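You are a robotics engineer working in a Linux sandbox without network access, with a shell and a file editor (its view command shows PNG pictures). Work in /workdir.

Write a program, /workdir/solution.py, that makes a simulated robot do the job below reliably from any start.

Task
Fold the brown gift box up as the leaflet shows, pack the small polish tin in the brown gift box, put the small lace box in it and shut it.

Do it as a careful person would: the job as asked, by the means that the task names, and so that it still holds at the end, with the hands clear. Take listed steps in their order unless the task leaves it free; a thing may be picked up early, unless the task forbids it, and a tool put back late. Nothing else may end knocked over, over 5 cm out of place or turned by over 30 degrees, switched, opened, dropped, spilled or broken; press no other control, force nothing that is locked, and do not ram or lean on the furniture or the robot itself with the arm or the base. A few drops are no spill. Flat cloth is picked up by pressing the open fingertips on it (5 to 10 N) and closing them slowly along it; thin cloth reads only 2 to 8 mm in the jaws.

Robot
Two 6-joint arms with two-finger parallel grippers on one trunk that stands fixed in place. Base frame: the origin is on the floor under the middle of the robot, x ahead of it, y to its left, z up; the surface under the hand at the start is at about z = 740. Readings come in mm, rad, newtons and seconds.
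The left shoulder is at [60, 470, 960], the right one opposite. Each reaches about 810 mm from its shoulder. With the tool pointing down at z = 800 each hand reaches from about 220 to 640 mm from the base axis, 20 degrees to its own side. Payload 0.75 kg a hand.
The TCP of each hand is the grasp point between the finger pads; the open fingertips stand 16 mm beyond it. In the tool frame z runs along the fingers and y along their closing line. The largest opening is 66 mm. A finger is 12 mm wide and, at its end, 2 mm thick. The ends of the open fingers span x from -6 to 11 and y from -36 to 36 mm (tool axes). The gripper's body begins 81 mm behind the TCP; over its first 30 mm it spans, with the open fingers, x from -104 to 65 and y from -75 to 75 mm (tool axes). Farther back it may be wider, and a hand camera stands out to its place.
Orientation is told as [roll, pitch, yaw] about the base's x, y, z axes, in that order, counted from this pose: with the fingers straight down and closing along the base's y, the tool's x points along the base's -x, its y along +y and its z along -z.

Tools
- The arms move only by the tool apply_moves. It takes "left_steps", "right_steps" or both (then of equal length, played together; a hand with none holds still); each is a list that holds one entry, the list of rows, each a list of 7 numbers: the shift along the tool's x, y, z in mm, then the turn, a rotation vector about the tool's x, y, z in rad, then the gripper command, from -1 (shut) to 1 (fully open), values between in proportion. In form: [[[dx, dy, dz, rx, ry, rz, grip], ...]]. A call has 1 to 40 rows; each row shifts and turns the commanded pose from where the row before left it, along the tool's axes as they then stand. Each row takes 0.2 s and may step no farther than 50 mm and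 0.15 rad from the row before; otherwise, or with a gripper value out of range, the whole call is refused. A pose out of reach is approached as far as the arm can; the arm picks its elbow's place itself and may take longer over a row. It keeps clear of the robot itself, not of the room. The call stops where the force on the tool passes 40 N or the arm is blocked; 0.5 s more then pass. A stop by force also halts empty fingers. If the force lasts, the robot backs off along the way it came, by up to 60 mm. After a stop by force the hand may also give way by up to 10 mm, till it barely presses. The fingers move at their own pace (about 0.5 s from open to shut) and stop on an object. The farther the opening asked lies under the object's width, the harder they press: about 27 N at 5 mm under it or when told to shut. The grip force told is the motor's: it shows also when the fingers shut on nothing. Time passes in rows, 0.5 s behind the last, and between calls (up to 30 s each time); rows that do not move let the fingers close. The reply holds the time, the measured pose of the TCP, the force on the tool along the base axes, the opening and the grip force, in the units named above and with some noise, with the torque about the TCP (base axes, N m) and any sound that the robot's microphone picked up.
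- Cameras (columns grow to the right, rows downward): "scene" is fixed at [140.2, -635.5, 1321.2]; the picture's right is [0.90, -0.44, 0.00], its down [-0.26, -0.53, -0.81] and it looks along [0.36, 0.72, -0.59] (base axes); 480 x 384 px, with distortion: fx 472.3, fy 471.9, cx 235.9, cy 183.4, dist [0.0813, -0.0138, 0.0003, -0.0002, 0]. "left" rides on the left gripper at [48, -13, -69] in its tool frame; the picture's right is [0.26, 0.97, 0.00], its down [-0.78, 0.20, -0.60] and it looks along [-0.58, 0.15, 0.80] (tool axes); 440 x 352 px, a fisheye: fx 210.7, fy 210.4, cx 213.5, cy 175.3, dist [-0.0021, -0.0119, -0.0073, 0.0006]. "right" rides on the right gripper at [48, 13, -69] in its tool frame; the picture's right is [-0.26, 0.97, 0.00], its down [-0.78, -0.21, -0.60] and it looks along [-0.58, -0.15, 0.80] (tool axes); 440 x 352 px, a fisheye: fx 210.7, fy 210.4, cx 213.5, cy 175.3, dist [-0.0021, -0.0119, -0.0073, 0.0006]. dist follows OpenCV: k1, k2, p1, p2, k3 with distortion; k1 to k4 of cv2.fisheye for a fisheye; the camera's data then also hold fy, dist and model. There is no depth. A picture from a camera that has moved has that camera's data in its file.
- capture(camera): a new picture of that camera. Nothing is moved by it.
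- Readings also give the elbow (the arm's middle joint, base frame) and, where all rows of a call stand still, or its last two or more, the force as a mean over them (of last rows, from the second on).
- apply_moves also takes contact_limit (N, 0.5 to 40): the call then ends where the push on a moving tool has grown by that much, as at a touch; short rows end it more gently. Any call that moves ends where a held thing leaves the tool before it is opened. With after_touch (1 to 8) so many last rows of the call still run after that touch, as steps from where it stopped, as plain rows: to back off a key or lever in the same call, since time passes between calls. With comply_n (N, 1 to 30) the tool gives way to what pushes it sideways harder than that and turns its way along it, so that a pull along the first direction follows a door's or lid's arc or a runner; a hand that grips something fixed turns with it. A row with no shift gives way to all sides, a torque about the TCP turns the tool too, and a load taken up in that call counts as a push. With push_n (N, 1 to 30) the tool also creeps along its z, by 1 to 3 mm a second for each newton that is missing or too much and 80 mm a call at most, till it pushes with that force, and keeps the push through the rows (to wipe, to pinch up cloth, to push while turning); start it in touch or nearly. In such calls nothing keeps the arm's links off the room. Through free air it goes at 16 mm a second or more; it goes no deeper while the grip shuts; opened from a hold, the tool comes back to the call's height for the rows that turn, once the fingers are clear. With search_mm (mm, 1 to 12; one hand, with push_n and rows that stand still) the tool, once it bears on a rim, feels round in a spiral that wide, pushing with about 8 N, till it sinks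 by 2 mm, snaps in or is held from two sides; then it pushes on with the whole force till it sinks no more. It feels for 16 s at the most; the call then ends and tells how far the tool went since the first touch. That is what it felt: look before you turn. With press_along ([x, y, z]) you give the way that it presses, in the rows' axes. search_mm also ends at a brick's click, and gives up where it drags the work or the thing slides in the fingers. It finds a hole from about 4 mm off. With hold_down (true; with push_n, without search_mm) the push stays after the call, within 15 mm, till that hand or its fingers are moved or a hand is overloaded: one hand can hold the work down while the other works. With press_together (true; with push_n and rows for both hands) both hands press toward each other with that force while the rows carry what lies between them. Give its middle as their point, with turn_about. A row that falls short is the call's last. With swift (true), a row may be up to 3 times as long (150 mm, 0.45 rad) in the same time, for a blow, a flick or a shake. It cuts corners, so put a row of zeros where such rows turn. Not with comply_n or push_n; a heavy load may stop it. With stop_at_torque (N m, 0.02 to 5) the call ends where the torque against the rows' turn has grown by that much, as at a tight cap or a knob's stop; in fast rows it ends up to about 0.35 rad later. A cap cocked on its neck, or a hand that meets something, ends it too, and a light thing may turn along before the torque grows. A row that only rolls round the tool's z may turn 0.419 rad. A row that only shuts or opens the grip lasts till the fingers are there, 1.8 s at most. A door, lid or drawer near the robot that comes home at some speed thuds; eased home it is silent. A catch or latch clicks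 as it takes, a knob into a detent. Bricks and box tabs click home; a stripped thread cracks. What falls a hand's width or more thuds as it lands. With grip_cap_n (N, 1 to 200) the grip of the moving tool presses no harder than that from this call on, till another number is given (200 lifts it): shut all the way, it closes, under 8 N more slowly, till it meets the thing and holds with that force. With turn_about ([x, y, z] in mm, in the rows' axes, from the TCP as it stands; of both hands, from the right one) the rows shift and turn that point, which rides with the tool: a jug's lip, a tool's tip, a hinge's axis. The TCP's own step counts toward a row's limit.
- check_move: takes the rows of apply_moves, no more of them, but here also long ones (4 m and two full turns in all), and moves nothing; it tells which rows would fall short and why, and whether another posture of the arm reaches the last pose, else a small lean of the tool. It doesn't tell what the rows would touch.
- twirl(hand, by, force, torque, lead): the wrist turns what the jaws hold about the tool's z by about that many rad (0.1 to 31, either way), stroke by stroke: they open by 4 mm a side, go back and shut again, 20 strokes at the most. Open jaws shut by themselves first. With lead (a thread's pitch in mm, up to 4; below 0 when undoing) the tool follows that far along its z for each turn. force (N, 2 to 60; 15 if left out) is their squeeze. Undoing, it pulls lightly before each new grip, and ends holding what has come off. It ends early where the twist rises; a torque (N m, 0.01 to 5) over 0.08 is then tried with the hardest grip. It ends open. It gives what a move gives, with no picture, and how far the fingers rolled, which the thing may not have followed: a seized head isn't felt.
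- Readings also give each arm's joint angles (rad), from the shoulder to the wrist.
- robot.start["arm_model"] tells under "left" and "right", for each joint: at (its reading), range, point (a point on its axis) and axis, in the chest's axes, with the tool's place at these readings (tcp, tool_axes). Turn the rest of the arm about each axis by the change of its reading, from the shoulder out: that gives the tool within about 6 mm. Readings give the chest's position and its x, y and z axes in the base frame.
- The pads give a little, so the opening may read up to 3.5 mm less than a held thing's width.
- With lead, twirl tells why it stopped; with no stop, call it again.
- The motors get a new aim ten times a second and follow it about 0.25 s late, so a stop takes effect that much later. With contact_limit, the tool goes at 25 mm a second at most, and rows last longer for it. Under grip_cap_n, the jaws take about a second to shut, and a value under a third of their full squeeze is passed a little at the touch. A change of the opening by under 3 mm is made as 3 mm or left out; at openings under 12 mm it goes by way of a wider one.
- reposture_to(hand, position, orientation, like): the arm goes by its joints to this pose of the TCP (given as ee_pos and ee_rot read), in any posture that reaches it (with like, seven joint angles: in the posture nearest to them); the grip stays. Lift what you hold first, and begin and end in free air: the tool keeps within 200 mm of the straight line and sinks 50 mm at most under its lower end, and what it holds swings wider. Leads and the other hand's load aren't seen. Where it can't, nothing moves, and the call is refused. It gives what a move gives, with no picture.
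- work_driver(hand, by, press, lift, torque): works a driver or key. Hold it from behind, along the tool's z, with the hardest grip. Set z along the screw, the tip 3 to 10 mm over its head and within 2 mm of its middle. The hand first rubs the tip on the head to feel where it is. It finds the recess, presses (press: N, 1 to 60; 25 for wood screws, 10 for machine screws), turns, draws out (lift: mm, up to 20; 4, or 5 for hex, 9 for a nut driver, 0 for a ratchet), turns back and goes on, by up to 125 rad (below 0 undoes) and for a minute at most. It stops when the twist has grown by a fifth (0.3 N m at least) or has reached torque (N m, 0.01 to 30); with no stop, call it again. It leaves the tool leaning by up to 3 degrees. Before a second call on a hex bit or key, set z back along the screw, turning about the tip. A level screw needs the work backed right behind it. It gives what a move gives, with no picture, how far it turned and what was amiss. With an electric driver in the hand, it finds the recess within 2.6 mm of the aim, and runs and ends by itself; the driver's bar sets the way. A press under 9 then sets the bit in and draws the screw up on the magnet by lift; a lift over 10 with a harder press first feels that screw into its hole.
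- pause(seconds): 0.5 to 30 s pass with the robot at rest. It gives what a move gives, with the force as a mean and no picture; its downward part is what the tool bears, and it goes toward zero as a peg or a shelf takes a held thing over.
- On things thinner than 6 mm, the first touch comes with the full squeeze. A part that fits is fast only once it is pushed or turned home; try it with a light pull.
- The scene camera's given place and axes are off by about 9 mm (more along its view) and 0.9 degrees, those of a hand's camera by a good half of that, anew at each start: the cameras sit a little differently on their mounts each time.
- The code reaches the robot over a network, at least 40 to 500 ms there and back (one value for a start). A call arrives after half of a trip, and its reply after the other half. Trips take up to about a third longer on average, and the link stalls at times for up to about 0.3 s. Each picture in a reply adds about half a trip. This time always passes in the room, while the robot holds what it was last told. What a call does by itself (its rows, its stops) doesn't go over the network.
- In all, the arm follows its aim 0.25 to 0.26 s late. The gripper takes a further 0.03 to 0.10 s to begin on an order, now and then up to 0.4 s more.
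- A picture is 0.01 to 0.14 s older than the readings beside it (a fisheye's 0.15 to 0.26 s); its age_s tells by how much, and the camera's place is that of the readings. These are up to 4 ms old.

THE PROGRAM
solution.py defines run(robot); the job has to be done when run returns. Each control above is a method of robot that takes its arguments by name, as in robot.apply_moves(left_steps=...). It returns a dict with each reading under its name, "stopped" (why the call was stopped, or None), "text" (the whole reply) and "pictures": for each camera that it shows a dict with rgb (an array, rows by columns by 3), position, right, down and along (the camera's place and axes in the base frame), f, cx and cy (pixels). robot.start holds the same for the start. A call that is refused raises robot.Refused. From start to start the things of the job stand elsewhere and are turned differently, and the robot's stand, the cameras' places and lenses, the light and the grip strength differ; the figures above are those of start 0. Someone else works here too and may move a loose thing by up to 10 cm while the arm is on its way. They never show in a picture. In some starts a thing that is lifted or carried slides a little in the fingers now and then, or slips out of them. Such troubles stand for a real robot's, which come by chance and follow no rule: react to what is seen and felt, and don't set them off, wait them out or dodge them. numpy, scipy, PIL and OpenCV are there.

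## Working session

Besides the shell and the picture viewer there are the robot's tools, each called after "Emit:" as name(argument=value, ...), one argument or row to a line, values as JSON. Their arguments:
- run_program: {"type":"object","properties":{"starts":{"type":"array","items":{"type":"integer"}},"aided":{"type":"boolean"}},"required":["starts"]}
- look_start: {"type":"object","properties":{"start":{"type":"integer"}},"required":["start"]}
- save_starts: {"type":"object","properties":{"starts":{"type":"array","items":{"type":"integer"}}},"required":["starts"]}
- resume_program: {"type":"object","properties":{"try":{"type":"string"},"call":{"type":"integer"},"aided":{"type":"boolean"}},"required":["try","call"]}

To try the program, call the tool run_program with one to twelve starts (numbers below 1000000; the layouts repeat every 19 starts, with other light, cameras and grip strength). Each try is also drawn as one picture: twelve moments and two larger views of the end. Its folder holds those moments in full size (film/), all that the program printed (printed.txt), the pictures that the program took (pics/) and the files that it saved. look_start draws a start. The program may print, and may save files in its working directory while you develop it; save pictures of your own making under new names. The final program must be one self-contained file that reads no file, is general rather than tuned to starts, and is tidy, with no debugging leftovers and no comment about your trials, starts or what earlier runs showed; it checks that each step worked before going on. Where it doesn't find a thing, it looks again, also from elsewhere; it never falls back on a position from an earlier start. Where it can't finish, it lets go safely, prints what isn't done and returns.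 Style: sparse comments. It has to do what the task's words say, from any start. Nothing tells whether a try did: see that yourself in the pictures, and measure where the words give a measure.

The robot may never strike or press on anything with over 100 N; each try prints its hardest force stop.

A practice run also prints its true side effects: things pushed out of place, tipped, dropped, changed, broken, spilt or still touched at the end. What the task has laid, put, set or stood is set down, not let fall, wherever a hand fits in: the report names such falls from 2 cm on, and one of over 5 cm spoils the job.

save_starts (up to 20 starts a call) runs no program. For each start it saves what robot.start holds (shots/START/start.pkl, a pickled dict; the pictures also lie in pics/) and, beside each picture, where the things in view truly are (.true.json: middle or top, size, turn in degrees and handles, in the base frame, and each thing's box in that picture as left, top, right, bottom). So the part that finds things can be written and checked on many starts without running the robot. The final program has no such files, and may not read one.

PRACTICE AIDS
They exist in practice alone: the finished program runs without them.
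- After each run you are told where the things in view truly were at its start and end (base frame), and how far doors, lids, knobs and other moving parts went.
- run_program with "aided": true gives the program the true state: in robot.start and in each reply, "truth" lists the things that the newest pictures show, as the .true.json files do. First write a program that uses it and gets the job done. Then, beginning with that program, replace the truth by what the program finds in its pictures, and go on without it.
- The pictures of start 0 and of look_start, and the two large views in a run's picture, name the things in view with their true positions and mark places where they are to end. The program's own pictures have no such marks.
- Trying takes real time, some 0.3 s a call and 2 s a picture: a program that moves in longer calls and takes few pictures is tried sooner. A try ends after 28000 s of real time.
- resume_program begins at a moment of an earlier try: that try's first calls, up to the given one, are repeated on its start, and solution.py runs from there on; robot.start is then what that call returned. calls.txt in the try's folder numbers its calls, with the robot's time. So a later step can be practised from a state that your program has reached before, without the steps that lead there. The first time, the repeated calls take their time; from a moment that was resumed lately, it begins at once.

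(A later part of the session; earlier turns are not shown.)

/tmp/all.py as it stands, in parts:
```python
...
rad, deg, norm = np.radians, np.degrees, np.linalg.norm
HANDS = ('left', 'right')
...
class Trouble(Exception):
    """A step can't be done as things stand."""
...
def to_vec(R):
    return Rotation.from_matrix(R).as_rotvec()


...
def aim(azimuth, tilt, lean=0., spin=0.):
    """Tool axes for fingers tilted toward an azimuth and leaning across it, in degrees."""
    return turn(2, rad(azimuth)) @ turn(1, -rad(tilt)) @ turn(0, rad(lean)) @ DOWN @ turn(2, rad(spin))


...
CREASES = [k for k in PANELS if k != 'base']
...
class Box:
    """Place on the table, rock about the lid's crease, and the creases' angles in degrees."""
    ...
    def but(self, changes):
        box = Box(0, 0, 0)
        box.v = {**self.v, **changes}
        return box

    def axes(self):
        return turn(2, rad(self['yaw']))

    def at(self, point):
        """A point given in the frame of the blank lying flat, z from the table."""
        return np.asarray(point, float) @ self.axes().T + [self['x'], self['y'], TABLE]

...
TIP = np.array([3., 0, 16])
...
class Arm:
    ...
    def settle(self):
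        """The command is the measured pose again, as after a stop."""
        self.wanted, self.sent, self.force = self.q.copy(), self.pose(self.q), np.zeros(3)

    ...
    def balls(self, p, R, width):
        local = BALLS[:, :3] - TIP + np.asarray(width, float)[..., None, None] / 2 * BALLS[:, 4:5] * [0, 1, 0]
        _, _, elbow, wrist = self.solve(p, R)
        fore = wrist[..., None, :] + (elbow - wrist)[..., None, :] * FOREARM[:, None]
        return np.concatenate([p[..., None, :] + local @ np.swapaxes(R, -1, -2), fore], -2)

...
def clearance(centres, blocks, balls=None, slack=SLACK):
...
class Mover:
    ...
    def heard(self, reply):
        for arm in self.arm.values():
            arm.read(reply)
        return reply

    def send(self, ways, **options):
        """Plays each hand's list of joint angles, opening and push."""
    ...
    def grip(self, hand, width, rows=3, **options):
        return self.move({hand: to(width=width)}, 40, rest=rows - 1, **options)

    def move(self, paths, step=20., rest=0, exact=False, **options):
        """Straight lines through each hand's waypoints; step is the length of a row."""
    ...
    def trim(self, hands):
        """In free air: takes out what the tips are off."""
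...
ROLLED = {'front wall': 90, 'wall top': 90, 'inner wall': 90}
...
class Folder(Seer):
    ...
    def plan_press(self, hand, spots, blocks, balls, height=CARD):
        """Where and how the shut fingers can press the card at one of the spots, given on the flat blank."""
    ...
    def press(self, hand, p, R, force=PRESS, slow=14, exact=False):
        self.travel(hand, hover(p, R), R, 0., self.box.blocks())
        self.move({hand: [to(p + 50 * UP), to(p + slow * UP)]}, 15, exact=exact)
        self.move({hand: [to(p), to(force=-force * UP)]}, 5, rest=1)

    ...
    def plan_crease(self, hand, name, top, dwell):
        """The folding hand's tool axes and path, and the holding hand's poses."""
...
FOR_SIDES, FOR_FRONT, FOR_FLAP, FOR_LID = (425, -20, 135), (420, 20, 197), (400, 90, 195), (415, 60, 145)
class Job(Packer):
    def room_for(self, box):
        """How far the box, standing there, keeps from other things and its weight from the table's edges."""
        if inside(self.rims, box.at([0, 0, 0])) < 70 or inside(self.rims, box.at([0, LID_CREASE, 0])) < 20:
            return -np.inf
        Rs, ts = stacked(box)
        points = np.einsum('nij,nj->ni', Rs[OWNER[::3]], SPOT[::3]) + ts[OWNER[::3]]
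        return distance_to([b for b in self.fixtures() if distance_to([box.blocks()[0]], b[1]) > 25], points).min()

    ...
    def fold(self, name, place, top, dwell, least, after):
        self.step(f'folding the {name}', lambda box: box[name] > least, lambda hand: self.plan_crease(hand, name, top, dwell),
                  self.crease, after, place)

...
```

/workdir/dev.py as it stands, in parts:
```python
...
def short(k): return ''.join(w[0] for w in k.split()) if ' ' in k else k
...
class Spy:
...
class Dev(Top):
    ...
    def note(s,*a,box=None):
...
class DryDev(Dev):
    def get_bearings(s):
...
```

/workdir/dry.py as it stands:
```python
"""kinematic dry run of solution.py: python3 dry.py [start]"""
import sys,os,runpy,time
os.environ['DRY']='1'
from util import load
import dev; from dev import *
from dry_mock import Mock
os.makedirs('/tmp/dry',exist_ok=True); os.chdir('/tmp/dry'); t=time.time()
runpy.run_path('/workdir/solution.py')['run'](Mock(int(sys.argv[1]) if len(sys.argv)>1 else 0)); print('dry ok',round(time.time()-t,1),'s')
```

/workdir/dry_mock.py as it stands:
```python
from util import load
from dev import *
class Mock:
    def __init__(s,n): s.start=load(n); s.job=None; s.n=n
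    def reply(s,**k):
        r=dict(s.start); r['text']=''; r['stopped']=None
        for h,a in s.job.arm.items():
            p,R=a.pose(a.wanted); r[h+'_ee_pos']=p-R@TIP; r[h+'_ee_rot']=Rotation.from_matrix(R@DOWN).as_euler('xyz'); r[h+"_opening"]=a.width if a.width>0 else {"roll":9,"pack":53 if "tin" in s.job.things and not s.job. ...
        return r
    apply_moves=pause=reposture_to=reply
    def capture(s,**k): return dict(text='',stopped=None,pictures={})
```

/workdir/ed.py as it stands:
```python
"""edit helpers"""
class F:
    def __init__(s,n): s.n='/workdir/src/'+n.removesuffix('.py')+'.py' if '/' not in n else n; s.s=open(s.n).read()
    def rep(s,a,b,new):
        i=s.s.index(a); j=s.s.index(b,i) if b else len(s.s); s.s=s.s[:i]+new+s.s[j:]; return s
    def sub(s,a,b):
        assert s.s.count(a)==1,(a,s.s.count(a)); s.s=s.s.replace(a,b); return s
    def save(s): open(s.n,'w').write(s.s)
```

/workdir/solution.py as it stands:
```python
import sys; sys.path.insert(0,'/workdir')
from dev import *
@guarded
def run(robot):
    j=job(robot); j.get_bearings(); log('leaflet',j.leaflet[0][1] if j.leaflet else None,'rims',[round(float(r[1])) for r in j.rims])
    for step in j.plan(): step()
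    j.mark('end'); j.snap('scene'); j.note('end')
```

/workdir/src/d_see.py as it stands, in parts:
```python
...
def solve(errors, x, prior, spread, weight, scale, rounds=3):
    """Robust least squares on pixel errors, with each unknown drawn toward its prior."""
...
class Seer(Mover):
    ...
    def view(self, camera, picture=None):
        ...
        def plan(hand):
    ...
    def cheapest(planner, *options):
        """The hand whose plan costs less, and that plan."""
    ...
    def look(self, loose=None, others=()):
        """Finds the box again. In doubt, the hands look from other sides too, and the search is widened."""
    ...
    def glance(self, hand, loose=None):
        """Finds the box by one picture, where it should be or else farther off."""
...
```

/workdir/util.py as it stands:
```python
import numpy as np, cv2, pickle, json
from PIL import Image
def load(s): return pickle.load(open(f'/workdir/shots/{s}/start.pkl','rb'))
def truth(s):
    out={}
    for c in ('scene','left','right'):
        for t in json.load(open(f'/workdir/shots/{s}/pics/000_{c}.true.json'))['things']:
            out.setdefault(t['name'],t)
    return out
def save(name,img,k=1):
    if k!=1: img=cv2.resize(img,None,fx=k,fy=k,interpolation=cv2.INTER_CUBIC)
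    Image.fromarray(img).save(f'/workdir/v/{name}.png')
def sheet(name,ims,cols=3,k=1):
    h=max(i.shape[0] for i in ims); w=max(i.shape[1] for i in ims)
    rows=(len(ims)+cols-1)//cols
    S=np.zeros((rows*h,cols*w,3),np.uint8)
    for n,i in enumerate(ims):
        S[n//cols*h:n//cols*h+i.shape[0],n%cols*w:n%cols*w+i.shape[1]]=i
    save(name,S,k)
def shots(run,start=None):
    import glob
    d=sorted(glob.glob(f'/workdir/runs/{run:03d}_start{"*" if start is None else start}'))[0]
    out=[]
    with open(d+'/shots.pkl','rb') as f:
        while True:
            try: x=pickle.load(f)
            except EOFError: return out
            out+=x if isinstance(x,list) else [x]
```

```bash
cd /workdir && cat > e1.py <<'E'
from ed import F
f=F('a_geom'); f.sub("import itertools\n","import itertools\nimport re\n").save()
f=F('c_move')
f.rep("    def send(self","    def grip(",'''    def send(self, ways, persist=0, **options):
        """Plays each hand's list of joint angles, opening and push.

        A finger that parts from the card may be taken for a loss: persist tells how often to go on then."""
        for first in range(0, max(map(len, ways.values())), 40):
            steps = {h + '_steps': [[self.arm[h].row(*d) for d in way[first:first + 40]]] for h, way in ways.items()}
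            reply = self.heard(self.robot.apply_moves(**steps, **options))
            if reply['stopped'] or 'out of reach' in reply['text']:
                for h in HANDS if reply['stopped'] else ways:
                    self.arm[h].settle()
                row = re.search(r'row (\\d+).*held thing', reply['stopped'] or '')
                if not (row and persist):
                    raise Trouble(reply['stopped'] or 'the arm fell short')
                self.note('persist', row[1])  # dev
                rest = {h: way[first + int(row[1]) - 1:] for h, way in ways.items()}
                for h, way in rest.items():
                    self.arm[h].wanted, _, self.arm[h].force = way[0]
                return self.send(rest, persist - 1, **options)

''')
f.sub("        reply = self.send({h: way","        self.send({h: way").sub("            self.trim(paths)\n        return reply\n","            self.trim(paths)\n")
f.sub("        return self.move({hand: to(width=width)}","        self.move({hand: to(width=width)}")
f.sub("""    def heard(self, reply):""","""    def heard(self, reply):""")
f.save()

f=F('e_fold')
f.sub("LID_SPOTS = [(x, y) for x in (0, 30, -30, 50, -50) for y in (150, 180, 130)]\n","")
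f.sub("""        spots = LID_SPOTS if parent == 'lid' else [(at + local @ (a, -d, 0))[:2] for d in (47, 67, 87, 107) for a in (0, 30, -30, 52, -52)]
        *hold, more = self.plan_press(OTHER[hand], spots, blocks, swept)
""","""        spots = [(at + local @ (a, -d, 0))[:2] for d in (47, 67, 87, 107) for a in (0, 30, -30, 52, -52)]
        spots = [(x, y) for x, y in spots if parent == 'base' or abs(x) < 60 and y < 205]
        *hold, more = self.plan_press(OTHER[hand], spots, blocks, swept, order=.05 if parent == 'base' else .15)
""")
f.sub("def plan_press(self, hand, spots, blocks, balls, height=CARD):","def plan_press(self, hand, spots, blocks, balls, height=CARD, order=.05):")
f.sub("np.arange(len(spots)) * .05","np.arange(len(spots)) * order")
f.sub("self.press(other, *plan['hold'], slow=35)","self.press(other, *plan['hold'], PRESS if PANELS[name][0] == 'base' else 16, 35)")
f.sub("""        over, down = way[2:plan['down']], way[plan['down']:]
        self.move({hand: over, other: [to(force=-18 * UP - push * [1, 1, 0]) for *_, push in over]}, 5)
""","""        over, down = way[2:plan['down']], way[plan['down']:]
        self.move({hand: over, other: [to(force=-18 * UP - push * [1, 1, 0]) for *_, push in over]}, 5, persist=2)
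""")
f.sub("self.move({hand: down + [to(force=np.zeros(3))]}, 2.5)","self.move({hand: down + [to(force=np.zeros(3))], other: to()}, 2.5, persist=3)")
f.sub("wall, bent = self.box['front wall'], max(self.box['wall top'] + self.box['inner wall'], 4)","wall, bent = self.box['front wall'], np.clip(self.box['wall top'] + self.box['inner wall'], 4, 100)")
f.sub("return dict(way=way, down=2 + np.argmax(stages[:, 1] > 100), hold=hold, cost=cost + more)",
      "return dict(way=way, down=2 + np.argmax(stages[:, 1] > 100), hold=hold, cost=cost + more,\n                    sprung={'front wall': 50, 'wall top': 55, 'inner wall': 25})")
f.sub("""(end[1] - 14, low, 45, 0), (end[1] - 22, max(low, 42), 56, 0),
                  (150, 50, 58, 0), (120, 46, 58, 1),""","""(end[1] - 12, low, 45, 0), (end[1] - 22, low + 18, 54, 1),
                  (end[1] - 36, max(low + 18, 40), 58, 1), (150, 48, 58, 1), (120, 46, 58, 1),""")
f.sub("""        for waypoint in way[2:]:
            self.move({hand: waypoint}, 6)
""","""        for waypoint in way[2:]:
            self.move({hand: waypoint, OTHER[hand]: to(force=-18 * UP - .6 * waypoint[3])}, 6)
""")
f.sub("self.move({hand: [way[-3], way[-4][:3] + (np.zeros(3),), way[-6]]}, 6)","self.move({hand: [way[-3], way[-4][:3] + (np.zeros(3),), way[-6][:3] + (None,)], OTHER[hand]: to(force=-18 * UP)}, 6)")
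f.save()

f=F('d_see')
f.sub('''    def glance(self, hand, loose=None):
        """Finds the box by one picture, where it should be or else farther off."""
        views = [self.view(hand)]''','''    def glance(self, *hands, loose=None):
        """Finds the box from where the hands are, where it should be or else farther off."""
        views = [self.view(hand) for hand in hands]''').save()
F('e_fold').sub("self.glance(hand, {'rock'","self.glance(hand, loose={'rock'").save()
F('f_pack').sub("self.glance(hand)","self.glance(*HANDS)").save()
f=F('g_job')
f.sub("""        self.look({k: (-70 if 'ear' in k else 0, 130) for k in after if k in CREASES}, [before] * bool(after))
""","""        others = [before] * bool(after) + [before.but(plan['sprung'])] if 'sprung' in plan else [before] * bool(after)
        self.look({k: (-70 if 'ear' in k else 0, 130) for k in after if k in CREASES}, others)
""")
f.sub("self.fold('lid flap', FOR_FLAP, 104, 0, 30, {'lid flap': 48})","self.fold('lid flap', FOR_FLAP, 130, 0, 45, {'lid flap': 56})")
f.sub("place, 160, 8, 89,","place, 160, 14, 89,")
f.save()
E
python3 e1.py && python3 mk.py && python3 dry.py 0 2>&1 | grep -av "^==" | cut -c1-120 | awk '{printf "%s; ",$0}' | cut -c1-2500
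```

```text
leaflet [730.  -6. 746.] rims [-258, 272]; 4 raising the lid right 0.7 | ; 12 top | ; 16 shift right [435. -20. 135.] 2.3 | ; 23 folding the left side right 2.0 | ; 33 held | ; 39 top | ; 45 folding the right side left 1.7 | ; 55 held | ; 61 top | ; 67 folding the right front ear left 1.1 | ; 74 top | ; 80 folding the left back ear right 1.1 | ; 87 top | ; 93 shift left [420.  20. 197.] 0.1 | ; 100 folding the left front ear left 1.1 | ; 107 top | ; 113 folding the right back ear right 1.0 | ; 120 top | ; 126 folding the front wall left 1.2 | ; 136 held | ; 139 top | ; 145 rolling the inner wall over left 2.8 | ; 151 over | ; 152 down | ; 153 pinched 9 | ; 154 level 9 | ; 162 seated | ; 167 shift left [400.  90. 195.] 0.0 | ; 174 folding the right lid wing right 2.5 | ; 180 held | ; 186 top | ; 192 folding the lid flap right 2.1 | ; 198 held | ; 203 top | ; 208 shift left [415.  60. 145.] 0.0 | ; 215 folding the left lid wing right 1.7 | ; 221 held | ; 227 top | ; 233 raising the back wall right 1.6 | ; 247 top | ; 252 tin left 1.6 | ; 256 gripped 53 | ; 260 set down 53 | ; 264 lace box left 2.4 | ; 268 gripped 41 | ; 272 set down 41 | ; 276 shutting the box right 2.5 | ; 282 half | ; 287 tucked | ; 288 down | ; 289 down | ; 290 down | ; 291 out | ; 293 front | ; 297 end | ; dry ok 20.2 s; 
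```

```bash
cd /workdir && cat > t2.py <<'E'
import os; os.environ['DRY']='1'
from util import load
import dev; from dev import *
from dry_mock import Mock
dev.LOG=open('/dev/null','w')
def mk(n):
    r=Mock(n); j=DryDev(Spy(r,0)); r.job=j; j.get_bearings(); return j
BASE={'lid':16,'left side':90,'right side':90,**{k:90 for k in CREASES if 'ear' in k},**ROLLED}
if __name__=='__main__':
    j=mk(0)
    for name,place,top,extra in (('right lid wing',FOR_FLAP,160,{}),('lid flap',FOR_FLAP,130,{'right lid wing':95}),('left lid wing',FOR_LID,160,{'right lid wing':95,'lid flap':56})):
        for d in ((0,0,0),(-8,5,4),(5,-10,-6)):
            j.box=Box(*np.add(place,d)).but({**BASE,**extra})
            h,p=j.cheapest(lambda h:j.plan_crease(h,name,top,0))
            print(name,h,round(p['cost'],1),((p['hold'][0]-j.box.at([0,0,0]))@j.box.axes()).round(),'tilt',deg(np.arccos(-p['hold'][1][2,2])).round())
E
python3 t2.py
cat > solution.py <<'E'
import sys; sys.path.insert(0,'/workdir')
from dev import *
def run(robot):
    m=Mover(robot); rng=np.random.default_rng(0); out=[]; t=time.time()
    while len(out)<500 and time.time()-t<420:
        c=np.array([rng.uniform(380,480),rng.uniform(-80,100),800]); poses={}
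        for h in HANDS:
            a=m.arm[h]; hd=deg(np.arctan2(*(c-a.shoulder)[1::-1]))
            poses[h]=c+rng.uniform(-1,1,3)*[70,70,30],aim(hd+rng.uniform(-100,100),rng.uniform(0,48),0,rng.uniform(-180,180))
        if min(m.arm[h].solve(*poses[h])[1] for h in HANDS)<5: continue
        w={h:rng.choice([0.,66.]) for h in HANDS}
        cl=clearance(m.arm['left'].balls(*poses['left'],w['left']),[],m.arm['right'].balls(*poses['right'],w['right']),99)
        if not -8<cl<45: continue
        rows={}
        for h in HANDS:
            p0,R0=m.arm[h].sent; p,R=poses[h]; rows[h+'_steps']=[[]]
            for p1,R1 in ((p+[0,130 if h=='left' else -130,30],R),(p,R)):
                rows[h+'_steps'][0].append([*map(float,R0.T@(p1-R1@TIP-p0)+TIP),*map(float,to_vec(R0.T@R1)),w[h]/33-1]); p0,R0=p1,R1
        try: r=robot.check_move(**rows)['text']
        except robot.Refused as e: r='REFUSED '+str(e)
        out.append((poses,w,float(cl),r))
    pickle.dump(out,open('pairs.pkl','wb')); print(len(out))
E
```

```text
right lid wing right 2.5 [ 15. 159.   4.] tilt 25.0
right lid wing right 2.4 [ 15. 159.   4.] tilt 25.0
right lid wing left 2.6 [ 15. 189.   6.] tilt 35.0
lid flap right 2.1 [-30. 190.   4.] tilt 35.0
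lid flap right 1.9 [ -0. 190.   6.] tilt 35.0
lid flap right 1.9 [ -0. 190.   6.] tilt 45.0
left lid wing right 1.7 [-15. 159.   5.] tilt 25.0
left lid wing right 1.8 [-15. 159.   5.] tilt 25.0
left lid wing right 1.7 [-15. 159.   5.] tilt 25.0
```

Emit:
run_program(
  starts=[0],
)

```text
start 0: the program ran to its end; ended at 107 s after 500 calls; force stops 0; side effects: none; picture: runs/058_start0/film.png
truly, at the start (base frame, mm): brown gift box middle [395.0, 29.0, 741.0], turned 175.0 degrees; small polish tin middle [316.0, 283.0, 749.0], turned -86.0 degrees; brown gift box inside top [395.0, 28.0, 743.0], turned 175.0 degrees; small lace box middle [538.0, 285.0, 749.0], turned -131.0 degrees; shoe cream jar middle [378.0, 455.0, 766.0], turned -85.0 degrees; shoe cream jar middle [463.0, 455.0, 766.0], turned -100.0 degrees; brown gift box right back ear middle [277.0, -50.0, 741.0], turned to 0.0 degrees (shut 90.0, open 0.0); brown gift box right side middle [285.0, 40.0, 741.0], turned to 0.0 degrees (shut 90.0, open 0.0); shoe cream jar middle [548.0, 455.0, 766.0], turned -70.0 degrees; brown gift box back wall middle [387.0, -61.0, 741.0], turned to -0.0 degrees (shut 90.0, open 0.0); brown gift box right lid wing middle [279.0, -140.0, 741.0], turned to 0.0 degrees (shut 90.0, open 0.0); foot rest middle [403.0, 540.0, 753.0], turned 0.0 degrees; brown gift box lid middle [379.0, -146.0, 741.0], turned to -0.0 degrees (shut 90.0, open 0.0); brown gift box right front ear middle [293.0, 132.0, 741.0], turned to -0.0 degrees (shut 90.0, open 0.0); brown gift box inner wall middle [408.0, 174.0, 741.0], turned to -0.0 degrees (shut 90.0, open 0.0); thumb nut middle [528.0, 540.0, 747.0], turned 0.0 degrees
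truly, at the end (base frame, mm): brown gift box middle [395.0, 29.0, 741.0], turned 175.0 degrees; small polish tin middle [316.0, 283.0, 749.0], turned -86.0 degrees; brown gift box inside top [395.0, 28.0, 743.0], turned 175.0 degrees; small lace box middle [538.0, 285.0, 749.0], turned -131.0 degrees; shoe cream jar middle [378.0, 455.0, 766.0], turned -85.0 degrees; shoe cream jar middle [463.0, 455.0, 766.0], turned -100.0 degrees; brown gift box right back ear middle [277.0, -50.0, 741.0], turned to 0.0 degrees (shut 90.0, open 0.0); brown gift box right side middle [285.0, 40.0, 741.0], turned to 0.0 degrees (shut 90.0, open 0.0); shoe cream jar middle [548.0, 455.0, 766.0], turned -70.0 degrees; brown gift box back wall middle [387.0, -61.0, 741.0], turned to -0.0 degrees (shut 90.0, open 0.0); brown gift box right lid wing middle [279.0, -140.0, 741.0], turned to 0.0 degrees (shut 90.0, open 0.0); foot rest middle [403.0, 540.0, 753.0], turned 0.0 degrees; brown gift box lid middle [379.0, -146.0, 741.0], turned to -0.0 degrees (shut 90.0, open 0.0); brown gift box right front ear middle [293.0, 132.0, 741.0], turned to -0.0 degrees (shut 90.0, open 0.0); brown gift box inner wall middle [408.0, 174.0, 741.0], turned to -0.0 degrees (shut 90.0, open 0.0); thumb nut middle [528.0, 540.0, 747.0], turned 0.0 degrees
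truly, parts that move: brown gift box right back ear turns from 90 (shut) to 0 (open) degrees: 0 at the start, 0 to 0 on the way, 0 at the end; brown gift box right side turns from 90 (shut) to 0 (open) degrees: 0 at the start, 0 to 0 on the way, 0 at the end; brown gift box back wall turns from 90 (shut) to 0 (open) degrees: -0 at the start, -0 to -0 on the way, -0 at the end; brown gift box right lid wing turns from 90 (shut) to 0 (open) degrees: 0 at the start, 0 to 0 on the way, 0 at the end; brown gift box lid turns from 90 (shut) to 0 (open) degrees: -0 at the start, -0 to -0 on the way, -0 at the end; brown gift box right front ear turns from 90 (shut) to 0 (open) degrees: -0 at the start, -0 to -0 on the way, -0 at the end; brown gift box inner wall turns from 90 (shut) to 0 (open) degrees: -0 at the start, -0 to -0 on the way, -0 at the end
500
```

```bash
cd /workdir && cat > t3.py <<'E'
from t2 import *
import collections,re
O=pickle.load(open('runs/058_start0/pairs.pkl','rb'))
print(collections.Counter(re.sub(r'[\d.]+','#',r)[:170] for *_,r in O).most_common(8))
j=mk(0)
bad=[(p,w,c,r) for p,w,c,r in O if 'other arm' in r]
print(len(bad),np.histogram([c for _,_,c,_ in bad],range(-10,50,5))[0],np.histogram([c for _,_,c,_ in O],range(-10,50,5))[0])
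for p,w,c,r in sorted(bad,key=lambda x:-x[2])[:14]:
    a,b=[j.arm[h].balls(*p[h],w[h]) for h in HANDS]; D=norm(a[:,None]-b,axis=2)-RADII[:,None]-RADII; i,k=np.unravel_index(D.argmin(),D.shape)
    print(round(c),i,k,re.findall(r'(left|right) hand|(row \d)|short by ([\d.]+)',r)[:6])
E
python3 t3.py
```

```text
[('every row is in reach', 373), ('right hand would fall short: row #, # (row #: joint # at its end (# is at the shoulder); short by # mm and # rad; another posture of the arm reaches the last pose)', 51), ('left hand would fall short: row #, # (row #: joint # at its end (# is at the shoulder); short by # mm and # rad; another posture of the arm reaches the last pose)', 42), ('left hand would fall short: row #, # (row #: joint # at its end (# is at the shoulder); short by # mm and # rad; another posture of the arm reaches the last pose)\nright h', 12), ('right hand would fall short: row # (row #: joint # at its end (# is at the shoulder); short by # mm and # rad; another posture of the arm reaches the last pose)', 12), ('left hand would fall short: row #, # (row #: joint # at its end (# is at the shoulder); short by # mm and # rad; no clear posture reaches the last pose from here; it does', 3), ('left hand would fall short: row # (row #: joint # at its end (# is at the shoulder); short by # mm and # rad; another posture of the arm reaches the last pose)', 2), ("left hand would fall short: row #, # (row #: the arm can't take that pose from this posture; short by # mm and # rad; another posture of the arm reaches the last pose)", 2)]
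2 [0 2 0 0 0 0 0 0 0 0 0] [40 81 65 51 52 56 32 31 31 37 24]
-3 26 29 [('left', '', ''), ('', 'row 2', ''), ('', 'row 2', ''), ('', '', '11.0'), ('right', '', ''), ('', 'row 1', '')]
-5 18 16 [('left', '', ''), ('', 'row 2', ''), ('', 'row 2', ''), ('', '', '37.0'), ('right', '', ''), ('', 'row 2', '')]
```

```bash
cd /workdir && cat > study.py <<'E'
from t2 import *
EARS=[k for k in CREASES if 'ear' in k]
def steps(j):
    s={}
    yield 'lift',dict(s),j.plan_lift,()
    s['lid']=16
    yield 'ls',dict(s),lambda h:j.plan_crease(h,'left side',165,0),()
    s.update({'left side':90,'left front ear':-15,'left back ear':-15})
    yield 'rs',dict(s),lambda h:j.plan_crease(h,'right side',165,0),()
    s.update({'right side':90,'right front ear':-35,'right back ear':-35})
    for e in ('right front ear','left back ear','left front ear','right back ear'):
        yield short(e),dict(s),j.plan_ear,[[e]]
        s[e]=90
    yield 'fw',dict(s),lambda h:j.plan_crease(h,'front wall',92,0),()
    s.update({'front wall':44,'wall top':3,'inner wall':2})
    yield 'roll',dict(s),j.plan_roll,[(40,-40,0)]
    s.update(ROLLED)
    for n,t,a in (('right lid wing',160,95),('lid flap',130,56),('left lid wing',160,95)):
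        yield short(n),dict(s),lambda h:j.plan_crease(h,n,t,0),()
        s[n]=a
    yield 'back',dict(s),j.plan_back,()
    s.update({'back wall':46,'lid':22})
    yield 'shut',dict(s),j.plan_shut,()
def xy(u,v): return (u+v+302.6)/2**.5,(u-v-302.6)/2**.5
if __name__=='__main__':
    j=mk(8); j.things={}; out={}
    for name,s,planner,opt in steps(j):
        t=time.time(); out[name]={}
        for u,v,yaw in itertools.product((150,200,250,300,350),(72,110,150,190),range(0,360,15)):
            j.box=Box(*xy(u,v),yaw).but(s); room=j.room_for(j.box)
            if room<5: continue
            try: h,p=j.cheapest(planner,*opt); out[name][u,v,yaw]=(h,p['cost'],room)
            except Blocked: pass
        print(name,len(out[name]),round(time.time()-t),flush=True); pickle.dump(out,open('study8.pkl','wb'))
E
nohup python3 study.py > study.log 2>&1 &
python3 mk.py; cp -r src old/src_run59
```

```text
(no output)
```

Emit:
run_program(
  starts=[4,7,10,6,9,12,14,15,17,18],
  aided=true,
)

```text
start 4: the program ran to its end; ended at 1371 s after 466 calls; force stops 0; side effects: none; picture: runs/059_start4/film.png
truly, at the start (base frame, mm): brown gift box middle [420.0, 23.0, 741.0], turned -155.0 degrees; small polish tin middle [380.0, 321.0, 749.0], turned -64.0 degrees; brown gift box inside top [420.0, 22.0, 743.0], turned -155.0 degrees; small lace box middle [484.0, 240.0, 749.0], turned -116.0 degrees; shoe cream jar middle [378.0, 455.0, 766.0], turned -85.0 degrees; brown gift box inner wall middle [359.0, 155.0, 741.0], turned to -0.0 degrees (shut 90.0, open 0.0); shoe cream jar middle [463.0, 455.0, 766.0], turned -100.0 degrees; brown gift box wall top middle [371.0, 131.0, 741.0], turned to -0.0 degrees (shut 90.0, open 0.0); brown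 gift box front wall middle [382.0, 106.0, 741.0], turned to -0.0 degrees (shut 90.0, open 0.0); brown gift box left front ear middle [482.0, 153.0, 741.0], turned to -0.0 degrees (shut 90.0, open 0.0); shoe cream jar middle [548.0, 455.0, 766.0], turned -70.0 degrees; foot rest middle [403.0, 540.0, 753.0], turned 0.0 degrees; brown gift box right front ear middle [281.0, 62.0, 741.0], turned to -0.0 degrees (shut 90.0, open 0.0); thumb nut middle [528.0, 540.0, 747.0], turned 0.0 degrees; brown gift box left side middle [520.0, 69.0, 741.0], turned to 0.0 degrees (shut 90.0, open 0.0); brown gift box right side middle [319.0, -23.0, 741.0], turned to 0.0 degrees (shut 90.0, open 0.0)
truly, at the end (base frame, mm): brown gift box middle [407.0, 68.0, 741.0], turned 145.0 degrees; brown gift box right lid wing middle [339.0, 111.0, 772.0], turned to 95.8 degrees (shut 90.0, open 0.0); brown gift box right side middle [336.0, 118.0, 766.0], turned to 89.3 degrees (shut 90.0, open 0.0); brown gift box right front ear middle [398.0, 155.0, 766.0], turned to 85.2 degrees (shut 90.0, open 0.0); brown gift box back wall middle [367.0, 13.0, 766.0], turned to 87.4 degrees (shut 90.0, open 0.0); brown gift box lid middle [402.0, 62.0, 790.0], turned to 92.0 degrees (shut 90.0, open 0.0); brown gift box inner wall middle [457.0, 139.0, 792.0], turned to 63.8 degrees (shut 90.0, open 0.0); brown gift box lid flap middle [440.0, 115.0, 772.0], turned to 79.3 degrees (shut 90.0, open 0.0); brown gift box wall top middle [468.0, 154.0, 774.0], turned to 41.3 degrees (shut 90.0, open 0.0); brown gift box front wall middle [456.0, 138.0, 756.0], turned to 37.1 degrees (shut 90.0, open 0.0); brown gift box left side middle [477.0, 18.0, 766.0], turned to 89.3 degrees (shut 90.0, open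 0.0); brown gift box left front ear middle [492.0, 88.0, 766.0], turned to 85.1 degrees (shut 90.0, open 0.0); shoe cream jar middle [378.0, 455.0, 766.0], turned -85.0 degrees; shoe cream jar middle [463.0, 455.0, 766.0], turned -100.0 degrees; shoe cream jar middle [548.0, 455.0, 766.0], turned -70.0 degrees; foot rest middle [403.0, 540.0, 753.0], turned 0.0 degrees
truly, parts that move: brown gift box inner wall turns from 90 (shut) to 0 (open) degrees: -0 at the start, -0 to 112.4 on the way, 63.8 at the end; brown gift box wall top turns from 90 (shut) to 0 (open) degrees: -0 at the start, -0.1 to 96.6 on the way, 41.3 at the end; brown gift box front wall turns from 90 (shut) to 0 (open) degrees: -0 at the start, -0 to 90.6 on the way, 37.1 at the end; brown gift box left front ear turns from 90 (shut) to 0 (open) degrees: -0 at the start, -27.9 to 154.7 on the way, 85.1 at the end; brown gift box right front ear turns from 90 (shut) to 0 (open) degrees: -0 at the start, -76.2 to 156.2 on the way, 85.2 at the end; brown gift box left side turns from 90 (shut) to 0 (open) degrees: 0 at the start, 0 to 146.7 on the way, 89.3 at the end; brown gift box right side turns from 90 (shut) to 0 (open) degrees: 0 at the start, 0 to 160.1 on the way, 89.3 at the end; brown gift box back wall turns from 90 (shut) to 0 (open) degrees: -0 at the start, -1.9 to 91.5 on the way, 87.4 at the end
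shift: out of the right arm's reach
shift: out of the right arm's reach
roll: the double wall is not between the fingers

start 7: the program ran to its end; ended at 993 s after 308 calls; force stops 0; side effects: care box inner is still touched; picture: runs/059_start7/film.png
truly, at the start (base frame, mm): brown gift box middle [437.0, 40.0, 741.0], turned -157.0 degrees; small polish tin middle [378.0, 273.0, 749.0], turned -73.0 degrees; brown gift box inside top [438.0, 39.0, 743.0], turned -157.0 degrees; small lace box middle [566.0, 232.0, 749.0], turned -99.0 degrees; brown gift box right back ear middle [370.0, -86.0, 741.0], turned to 0.0 degrees (shut 90.0, open 0.0); brown gift box right side middle [335.0, -3.0, 741.0], turned to 0.0 degrees (shut 90.0, open 0.0); brown gift box inner wall middle [381.0, 174.0, 741.0], turned to -0.0 degrees (shut 90.0, open 0.0); brown gift box wall top middle [391.0, 149.0, 741.0], turned to -0.0 degrees (shut 90.0, open 0.0); brown gift box back wall middle [472.0, -43.0, 741.0], turned to -0.0 degrees (shut 90.0, open 0.0); brown gift box right lid wing middle [414.0, -164.0, 741.0], turned to 0.0 degrees (shut 90.0, open 0.0); brown gift box right front ear middle [299.0, 82.0, 741.0], turned to -0.0 degrees (shut 90.0, open 0.0); brown gift box front wall middle [402.0, 124.0, 741.0], turned to -0.0 degrees (shut 90.0, open 0.0); brown gift box left front ear middle [503.0, 168.0, 741.0], turned to -0.0 degrees (shut 90.0, open 0.0); brown gift box lid middle [505.0, -122.0, 741.0], turned to -0.0 degrees (shut 90.0, open 0.0); shoe cream jar middle [378.0, 455.0, 766.0], turned -85.0 degrees; shoe cream jar middle [463.0, 455.0, 766.0], turned -100.0 degrees
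truly, at the end (base frame, mm): brown gift box middle [303.0, 56.0, 850.0], turned 147.0 degrees; small polish tin middle [378.0, 273.0, 749.0], turned -73.0 degrees; brown gift box inside top [302.0, 54.0, 850.0], turned 147.0 degrees; small lace box middle [566.0, 232.0, 749.0], turned -99.0 degrees; brown gift box wall top middle [271.0, 118.0, 929.0], turned to 13.0 degrees (shut 90.0, open 0.0); brown gift box inner wall middle [252.0, 114.0, 948.0], turned to 6.2 degrees (shut 90.0, open 0.0); brown gift box front wall middle [288.0, 114.0, 908.0], turned to 53.4 degrees (shut 90.0, open 0.0); brown gift box right front ear middle [248.0, 121.0, 864.0], turned to 93.5 degrees (shut 90.0, open 0.0); brown gift box left side middle [343.0, 8.0, 916.0], turned to 86.8 degrees (shut 90.0, open 0.0); brown gift box left lid wing middle [348.0, -139.0, 825.0], turned to 1.0 degrees (shut 90.0, open 0.0); brown gift box left back ear middle [325.0, -32.0, 863.0], turned to 88.0 degrees (shut 90.0, open 0.0); brown gift box right side middle [229.0, 84.0, 811.0], turned to 91.9 degrees (shut 90.0, open 0.0); brown gift box right back ear middle [248.0, 23.0, 790.0], turned to 92.1 degrees (shut 90.0, open 0.0); brown gift box lid middle [283.0, -93.0, 765.0], turned to 23.8 degrees (shut 90.0, open 0.0); brown gift box back wall middle [303.0, -18.0, 797.0], turned to 2.1 degrees (shut 90.0, open 0.0); brown gift box lid flap middle [254.0, -165.0, 744.0], turned to 12.0 degrees (shut 90.0, open 0.0)
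truly, parts that move: brown gift box right back ear turns from 90 (shut) to 0 (open) degrees: 0 at the start, -72.6 to 155.6 on the way, 92.1 at the end; brown gift box right side turns from 90 (shut) to 0 (open) degrees: 0 at the start, 0 to 158.9 on the way, 91.9 at the end; brown gift box inner wall turns from 90 (shut) to 0 (open) degrees: -0 at the start, -0.1 to 16.9 on the way, 6.2 at the end; brown gift box wall top turns from 90 (shut) to 0 (open) degrees: -0 at the start, -0.1 to 27 on the way, 13 at the end; brown gift box back wall turns from 90 (shut) to 0 (open) degrees: -0 at the start, -1.8 to 13.8 on the way, 2.1 at the end; brown gift box right lid wing turns from 90 (shut) to 0 (open) degrees: 0 at the start, 0 to 0.1 on the way, 0.1 at the end; brown gift box right front ear turns from 90 (shut) to 0 (open) degrees: -0 at the start, -72.6 to 156.1 on the way, 93.5 at the end; brown gift box front wall turns from 90 (shut) to 0 (open) degrees: -0 at the start, -0.1 to 91.3 on the way, 53.4 at the end
shift: out of the right arm's reach
shift: out of the right arm's reach
shift: out of the right arm's reach
shift: out of the right arm's reach
roll: the double wall is not between the fingers

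start 10: the program ran to its end; ended at 1430 s after 455 calls; force stops 0; side effects: none; picture: runs/059_start10/film.png
truly, at the start (base frame, mm): brown gift box middle [430.0, 29.0, 741.0], turned -166.0 degrees; small polish tin middle [361.0, 319.0, 749.0], turned -104.0 degrees; brown gift box inside top [431.0, 27.0, 743.0], turned -166.0 degrees; small lace box middle [478.0, 315.0, 749.0], turned -120.0 degrees; shoe cream jar middle [378.0, 455.0, 766.0], turned -85.0 degrees; brown gift box right side middle [323.0, 2.0, 741.0], turned to 0.0 degrees (shut 90.0, open 0.0); brown gift box right back ear middle [345.0, -86.0, 741.0], turned to 0.0 degrees (shut 90.0, open 0.0); shoe cream jar middle [463.0, 455.0, 766.0], turned -100.0 degrees; brown gift box back wall middle [453.0, -59.0, 741.0], turned to -0.0 degrees (shut 90.0, open 0.0); brown gift box inner wall middle [395.0, 169.0, 741.0], turned to -0.0 degrees (shut 90.0, open 0.0); brown gift box right front ear middle [301.0, 91.0, 741.0], turned to -0.0 degrees (shut 90.0, open 0.0); brown gift box wall top middle [401.0, 143.0, 741.0], turned to -0.0 degrees (shut 90.0, open 0.0); brown gift box right lid wing middle [377.0, -169.0, 741.0], turned to 0.0 degrees (shut 90.0, open 0.0); brown gift box front wall middle [408.0, 117.0, 741.0], turned to -0.0 degrees (shut 90.0, open 0.0); shoe cream jar middle [548.0, 455.0, 766.0], turned -70.0 degrees; brown gift box lid middle [474.0, -142.0, 741.0], turned to -0.0 degrees (shut 90.0, open 0.0)
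truly, at the end (base frame, mm): brown gift box right lid wing middle [350.0, 118.0, 771.0], turned to 89.5 degrees (shut 90.0, open 0.0); brown gift box right side middle [349.0, 124.0, 766.0], turned to 90.3 degrees (shut 90.0, open 0.0); brown gift box back wall middle [376.0, 18.0, 766.0], turned to 87.5 degrees (shut 90.0, open 0.0); brown gift box lid middle [413.0, 66.0, 789.0], turned to 93.4 degrees (shut 90.0, open 0.0); brown gift box wall top middle [456.0, 122.0, 790.0], turned to 89.1 degrees (shut 90.0, open 0.0); brown gift box inner wall middle [454.0, 119.0, 766.0], turned to 90.1 degrees (shut 90.0, open 0.0); brown gift box front wall middle [458.0, 125.0, 766.0], turned to 89.4 degrees (shut 90.0, open 0.0); brown gift box left side middle [486.0, 19.0, 766.0], turned to 89.3 degrees (shut 90.0, open 0.0); shoe cream jar middle [378.0, 455.0, 766.0], turned -85.0 degrees; shoe cream jar middle [463.0, 455.0, 766.0], turned -100.0 degrees; shoe cream jar middle [548.0, 455.0, 766.0], turned -70.0 degrees; foot rest middle [403.0, 540.0, 753.0], turned 0.0 degrees
truly, parts that move: brown gift box right side turns from 90 (shut) to 0 (open) degrees: 0 at the start, 0 to 158.9 on the way, 90.3 at the end; brown gift box right back ear turns from 90 (shut) to 0 (open) degrees: 0 at the start, -72.4 to 154.8 on the way, 89.5 at the end; brown gift box back wall turns from 90 (shut) to 0 (open) degrees: -0 at the start, -1.7 to 90.6 on the way, 87.5 at the end; brown gift box inner wall turns from 90 (shut) to 0 (open) degrees: -0 at the start, -0 to 109.2 on the way, 90.1 at the end; brown gift box right front ear turns from 90 (shut) to 0 (open) degrees: -0 at the start, -72.4 to 156.6 on the way, 89.6 at the end; brown gift box wall top turns from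 90 (shut) to 0 (open) degrees: -0 at the start, -0 to 97.1 on the way, 89.1 at the end; brown gift box right lid wing turns from 90 (shut) to 0 (open) degrees: 0 at the start, 0 to 150.6 on the way, 89.5 at the end; brown gift box front wall turns from 90 (shut) to 0 (open) degrees: -0 at the start, -0 to 90.6 on the way, 89.4 at the end
crease: no clear way for the left hand
crease: no clear way for the left hand

start 6: the program ran to its end; ended at 1290 s after 369 calls; force stops 0; side effects: none; picture: runs/059_start6/film.png
truly, at the start (base frame, mm): brown gift box middle [440.0, 1.0, 741.0], turned 143.0 degrees; small polish tin middle [395.0, 284.0, 749.0], turned -99.0 degrees; brown gift box inside top [439.0, 0.0, 743.0], turned 143.0 degrees; small lace box middle [555.0, 215.0, 749.0], turned -98.0 degrees; brown gift box back wall middle [386.0, -72.0, 741.0], turned to -0.0 degrees (shut 90.0, open 0.0); brown gift box right back ear middle [298.0, -5.0, 741.0], turned to 0.0 degrees (shut 90.0, open 0.0); shoe cream jar middle [428.0, 405.0, 766.0], turned -85.0 degrees; brown gift box lid middle [335.0, -140.0, 741.0], turned to -0.0 degrees (shut 90.0, open 0.0); brown gift box right lid wing middle [253.0, -83.0, 741.0], turned to 0.0 degrees (shut 90.0, open 0.0); brown gift box right side middle [352.0, 67.0, 741.0], turned to 0.0 degrees (shut 90.0, open 0.0); shoe cream jar middle [513.0, 405.0, 766.0], turned -100.0 degrees; brown gift box right front ear middle [407.0, 141.0, 741.0], turned to -0.0 degrees (shut 90.0, open 0.0); brown gift box left back ear middle [475.0, -137.0, 741.0], turned to 0.0 degrees (shut 90.0, open 0.0); brown gift box left lid wing middle [413.0, -202.0, 741.0], turned to 0.0 degrees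 (shut 90.0, open 0.0); brown gift box lid flap middle [286.0, -205.0, 741.0], turned to 0.0 degrees (shut 90.0, open 0.0); brown gift box left side middle [529.0, -65.0, 741.0], turned to -0.0 degrees (shut 90.0, open 0.0)
truly, at the end (base frame, mm): brown gift box middle [424.0, 18.0, 742.0], turned -163.0 degrees; small polish tin middle [395.0, 284.0, 749.0], turned -99.0 degrees; brown gift box inside top [424.0, 16.0, 743.0], turned -163.0 degrees; small lace box middle [555.0, 215.0, 749.0], turned -98.0 degrees; brown gift box inner wall middle [401.0, 95.0, 800.0], turned to 71.0 degrees (shut 90.0, open 0.0); brown gift box right front ear middle [352.0, 62.0, 765.0], turned to 90.8 degrees (shut 90.0, open 0.0); brown gift box right lid wing middle [378.0, -180.0, 760.0], turned to 0.0 degrees (shut 90.0, open 0.0); brown gift box front wall middle [401.0, 96.0, 760.0], turned to 51.0 degrees (shut 90.0, open 0.0); brown gift box right back ear middle [385.0, -58.0, 765.0], turned to 92.6 degrees (shut 90.0, open 0.0); brown gift box right side middle [342.0, -6.0, 766.0], turned to 91.9 degrees (shut 90.0, open 0.0); brown gift box left front ear middle [462.0, 95.0, 766.0], turned to 91.1 degrees (shut 90.0, open 0.0); brown gift box lid middle [473.0, -149.0, 759.0], turned to 16.6 degrees (shut 90.0, open 0.0); brown gift box lid flap middle [495.0, -223.0, 782.0], turned to 0.8 degrees (shut 90.0, open 0.0); brown gift box back wall middle [450.0, -69.0, 742.0], turned to -0.0 degrees (shut 90.0, open 0.0); brown gift box left side middle [508.0, 43.0, 766.0], turned to 88.2 degrees (shut 90.0, open 0.0); brown gift box left back ear middle [499.0, -25.0, 766.0], turned to 91.7 degrees (shut 90.0, open 0.0)
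truly, parts that move: brown gift box back wall turns from 90 (shut) to 0 (open) degrees: -0 at the start, -1.9 to 1.3 on the way, -0 at the end; brown gift box right back ear turns from 90 (shut) to 0 (open) degrees: 0 at the start, -74.8 to 155.4 on the way, 92.6 at the end; brown gift box lid turns from 90 (shut) to 0 (open) degrees: -0 at the start, -0 to 52.7 on the way, 16.6 at the end; brown gift box right lid wing turns from 90 (shut) to 0 (open) degrees: 0 at the start, 0 to 0 on the way, 0 at the end; brown gift box right side turns from 90 (shut) to 0 (open) degrees: 0 at the start, 0 to 159.6 on the way, 91.9 at the end; brown gift box right front ear turns from 90 (shut) to 0 (open) degrees: -0 at the start, -74.8 to 156.7 on the way, 90.8 at the end; brown gift box left back ear turns from 90 (shut) to 0 (open) degrees: 0 at the start, -27.9 to 154 on the way, 91.7 at the end; brown gift box left lid wing turns from 90 (shut) to 0 (open) degrees: 0 at the start, 0 to 0 on the way, 0 at the end
roll: the double wall is not between the fingers
roll: the double wall is not between the fingers
roll: the double wall is not between the fingers
roll: the double wall is not between the fingers

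start 9: the program ran to its end; ended at 1443 s after 447 calls; force stops 0; side effects: none; picture: runs/059_start9/film.png
truly, at the start (base frame, mm): brown gift box middle [385.0, 43.0, 741.0], turned -169.0 degrees; small polish tin middle [360.0, 317.0, 749.0], turned -43.0 degrees; brown gift box inside top [385.0, 42.0, 743.0], turned -169.0 degrees; small lace box middle [488.0, 260.0, 749.0], turned -112.0 degrees; brown gift box right side middle [276.0, 21.0, 741.0], turned to 0.0 degrees (shut 90.0, open 0.0); brown gift box right back ear middle [294.0, -67.0, 741.0], turned to 0.0 degrees (shut 90.0, open 0.0); brown gift box right front ear middle [258.0, 112.0, 741.0], turned to -0.0 degrees (shut 90.0, open 0.0); brown gift box back wall middle [403.0, -46.0, 741.0], turned to -0.0 degrees (shut 90.0, open 0.0); brown gift box front wall middle [367.0, 132.0, 741.0], turned to -0.0 degrees (shut 90.0, open 0.0); brown gift box wall top middle [361.0, 159.0, 741.0], turned to -0.0 degrees (shut 90.0, open 0.0); brown gift box right lid wing middle [323.0, -152.0, 741.0], turned to 0.0 degrees (shut 90.0, open 0.0); brown gift box inner wall middle [356.0, 186.0, 741.0], turned to 0.0 degrees (shut 90.0, open 0.0); brown gift box lid middle [420.0, -129.0, 741.0], turned to -0.0 degrees (shut 90.0, open 0.0); brown gift box left side middle [493.0, 65.0, 741.0], turned to 0.0 degrees (shut 90.0, open 0.0); shoe cream jar middle [378.0, 455.0, 766.0], turned -85.0 degrees; brown gift box left back ear middle [511.0, -23.0, 741.0], turned to 0.0 degrees (shut 90.0, open 0.0)
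truly, at the end (base frame, mm): brown gift box right lid wing middle [344.0, 109.0, 770.0], turned to 98.4 degrees (shut 90.0, open 0.0); brown gift box right side middle [341.0, 117.0, 766.0], turned to 90.2 degrees (shut 90.0, open 0.0); brown gift box lid middle [407.0, 61.0, 788.0], turned to 93.7 degrees (shut 90.0, open 0.0); brown gift box back wall middle [372.0, 12.0, 766.0], turned to 87.5 degrees (shut 90.0, open 0.0); brown gift box wall top middle [448.0, 119.0, 790.0], turned to 89.0 degrees (shut 90.0, open 0.0); brown gift box inner wall middle [446.0, 116.0, 766.0], turned to 90.2 degrees (shut 90.0, open 0.0); brown gift box front wall middle [450.0, 121.0, 766.0], turned to 89.4 degrees (shut 90.0, open 0.0); brown gift box left side middle [482.0, 17.0, 766.0], turned to 90.1 degrees (shut 90.0, open 0.0); shoe cream jar middle [463.0, 455.0, 766.0], turned -100.0 degrees; shoe cream jar middle [548.0, 455.0, 766.0], turned -70.0 degrees; foot rest middle [403.0, 540.0, 753.0], turned 0.0 degrees; leaflet middle [705.0, 89.0, 873.0], turned -92.0 degrees
truly, parts that move: brown gift box right side turns from 90 (shut) to 0 (open) degrees: 0 at the start, 0 to 160.1 on the way, 90.2 at the end; brown gift box right back ear turns from 90 (shut) to 0 (open) degrees: 0 at the start, -76.4 to 155.4 on the way, 89.4 at the end; brown gift box right front ear turns from 90 (shut) to 0 (open) degrees: -0 at the start, -76.5 to 153.4 on the way, 89.6 at the end; brown gift box back wall turns from 90 (shut) to 0 (open) degrees: -0 at the start, -1.6 to 90.6 on the way, 87.5 at the end; brown gift box front wall turns from 90 (shut) to 0 (open) degrees: -0 at the start, -0.2 to 90.6 on the way, 89.4 at the end; brown gift box wall top turns from 90 (shut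) to 0 (open) degrees: -0 at the start, -0 to 96.9 on the way, 89 at the end; brown gift box right lid wing turns from 90 (shut) to 0 (open) degrees: 0 at the start, 0 to 164.5 on the way, 98.4 at the end; brown gift box inner wall turns from 90 (shut) to 0 (open) degrees: 0 at the start, 0 to 108.9 on the way, 90.2 at the end

start 12: the program ran to its end; ended at 1292 s after 426 calls; force stops 0; side effects: none; picture: runs/059_start12/film.png
truly, at the start (base frame, mm): brown gift box middle [385.0, 47.0, 741.0], turned -164.0 degrees; small polish tin middle [379.0, 316.0, 749.0], turned -85.0 degrees; brown gift box inside top [386.0, 45.0, 743.0], turned -164.0 degrees; small lace box middle [499.0, 287.0, 749.0], turned -61.0 degrees; shoe cream jar middle [378.0, 455.0, 766.0], turned -85.0 degrees; shoe cream jar middle [463.0, 455.0, 766.0], turned -100.0 degrees; brown gift box inner wall middle [345.0, 186.0, 741.0], turned to 0.0 degrees (shut 90.0, open 0.0); brown gift box wall top middle [352.0, 160.0, 741.0], turned to -0.0 degrees (shut 90.0, open 0.0); brown gift box left front ear middle [466.0, 166.0, 741.0], turned to -0.0 degrees (shut 90.0, open 0.0); brown gift box front wall middle [360.0, 134.0, 741.0], turned to -0.0 degrees (shut 90.0, open 0.0); shoe cream jar middle [548.0, 455.0, 766.0], turned -70.0 degrees; foot rest middle [403.0, 540.0, 753.0], turned 0.0 degrees; brown gift box right side middle [279.0, 16.0, 741.0], turned to 0.0 degrees (shut 90.0, open 0.0); brown gift box right back ear middle [304.0, -71.0, 741.0], turned to 0.0 degrees (shut 90.0, open 0.0); brown gift box back wall middle [410.0, -40.0, 741.0], turned to -0.0 degrees (shut 90.0, open 0.0); brown gift box right front ear middle [253.0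, 105.0, 741.0], turned to -0.0 degrees (shut 90.0, open 0.0)
truly, at the end (base frame, mm): brown gift box right side middle [342.0, 115.0, 766.0], turned to 90.2 degrees (shut 90.0, open 0.0); brown gift box right lid wing middle [346.0, 107.0, 768.0], turned to 100.4 degrees (shut 90.0, open 0.0); brown gift box back wall middle [376.0, 11.0, 766.0], turned to 87.6 degrees (shut 90.0, open 0.0); brown gift box wall top middle [449.0, 119.0, 790.0], turned to 88.1 degrees (shut 90.0, open 0.0); brown gift box lid middle [410.0, 61.0, 786.0], turned to 95.4 degrees (shut 90.0, open 0.0); brown gift box inner wall middle [447.0, 116.0, 766.0], turned to 91.0 degrees (shut 90.0, open 0.0); brown gift box front wall middle [451.0, 122.0, 766.0], turned to 89.4 degrees (shut 90.0, open 0.0); brown gift box left lid wing middle [475.0, 19.0, 769.0], turned to 103.2 degrees (shut 90.0, open 0.0); brown gift box left side middle [485.0, 18.0, 766.0], turned to 90.1 degrees (shut 90.0, open 0.0); shoe cream jar middle [463.0, 455.0, 766.0], turned -100.0 degrees; shoe cream jar middle [548.0, 455.0, 766.0], turned -70.0 degrees; foot rest middle [403.0, 540.0, 753.0], turned 0.0 degrees
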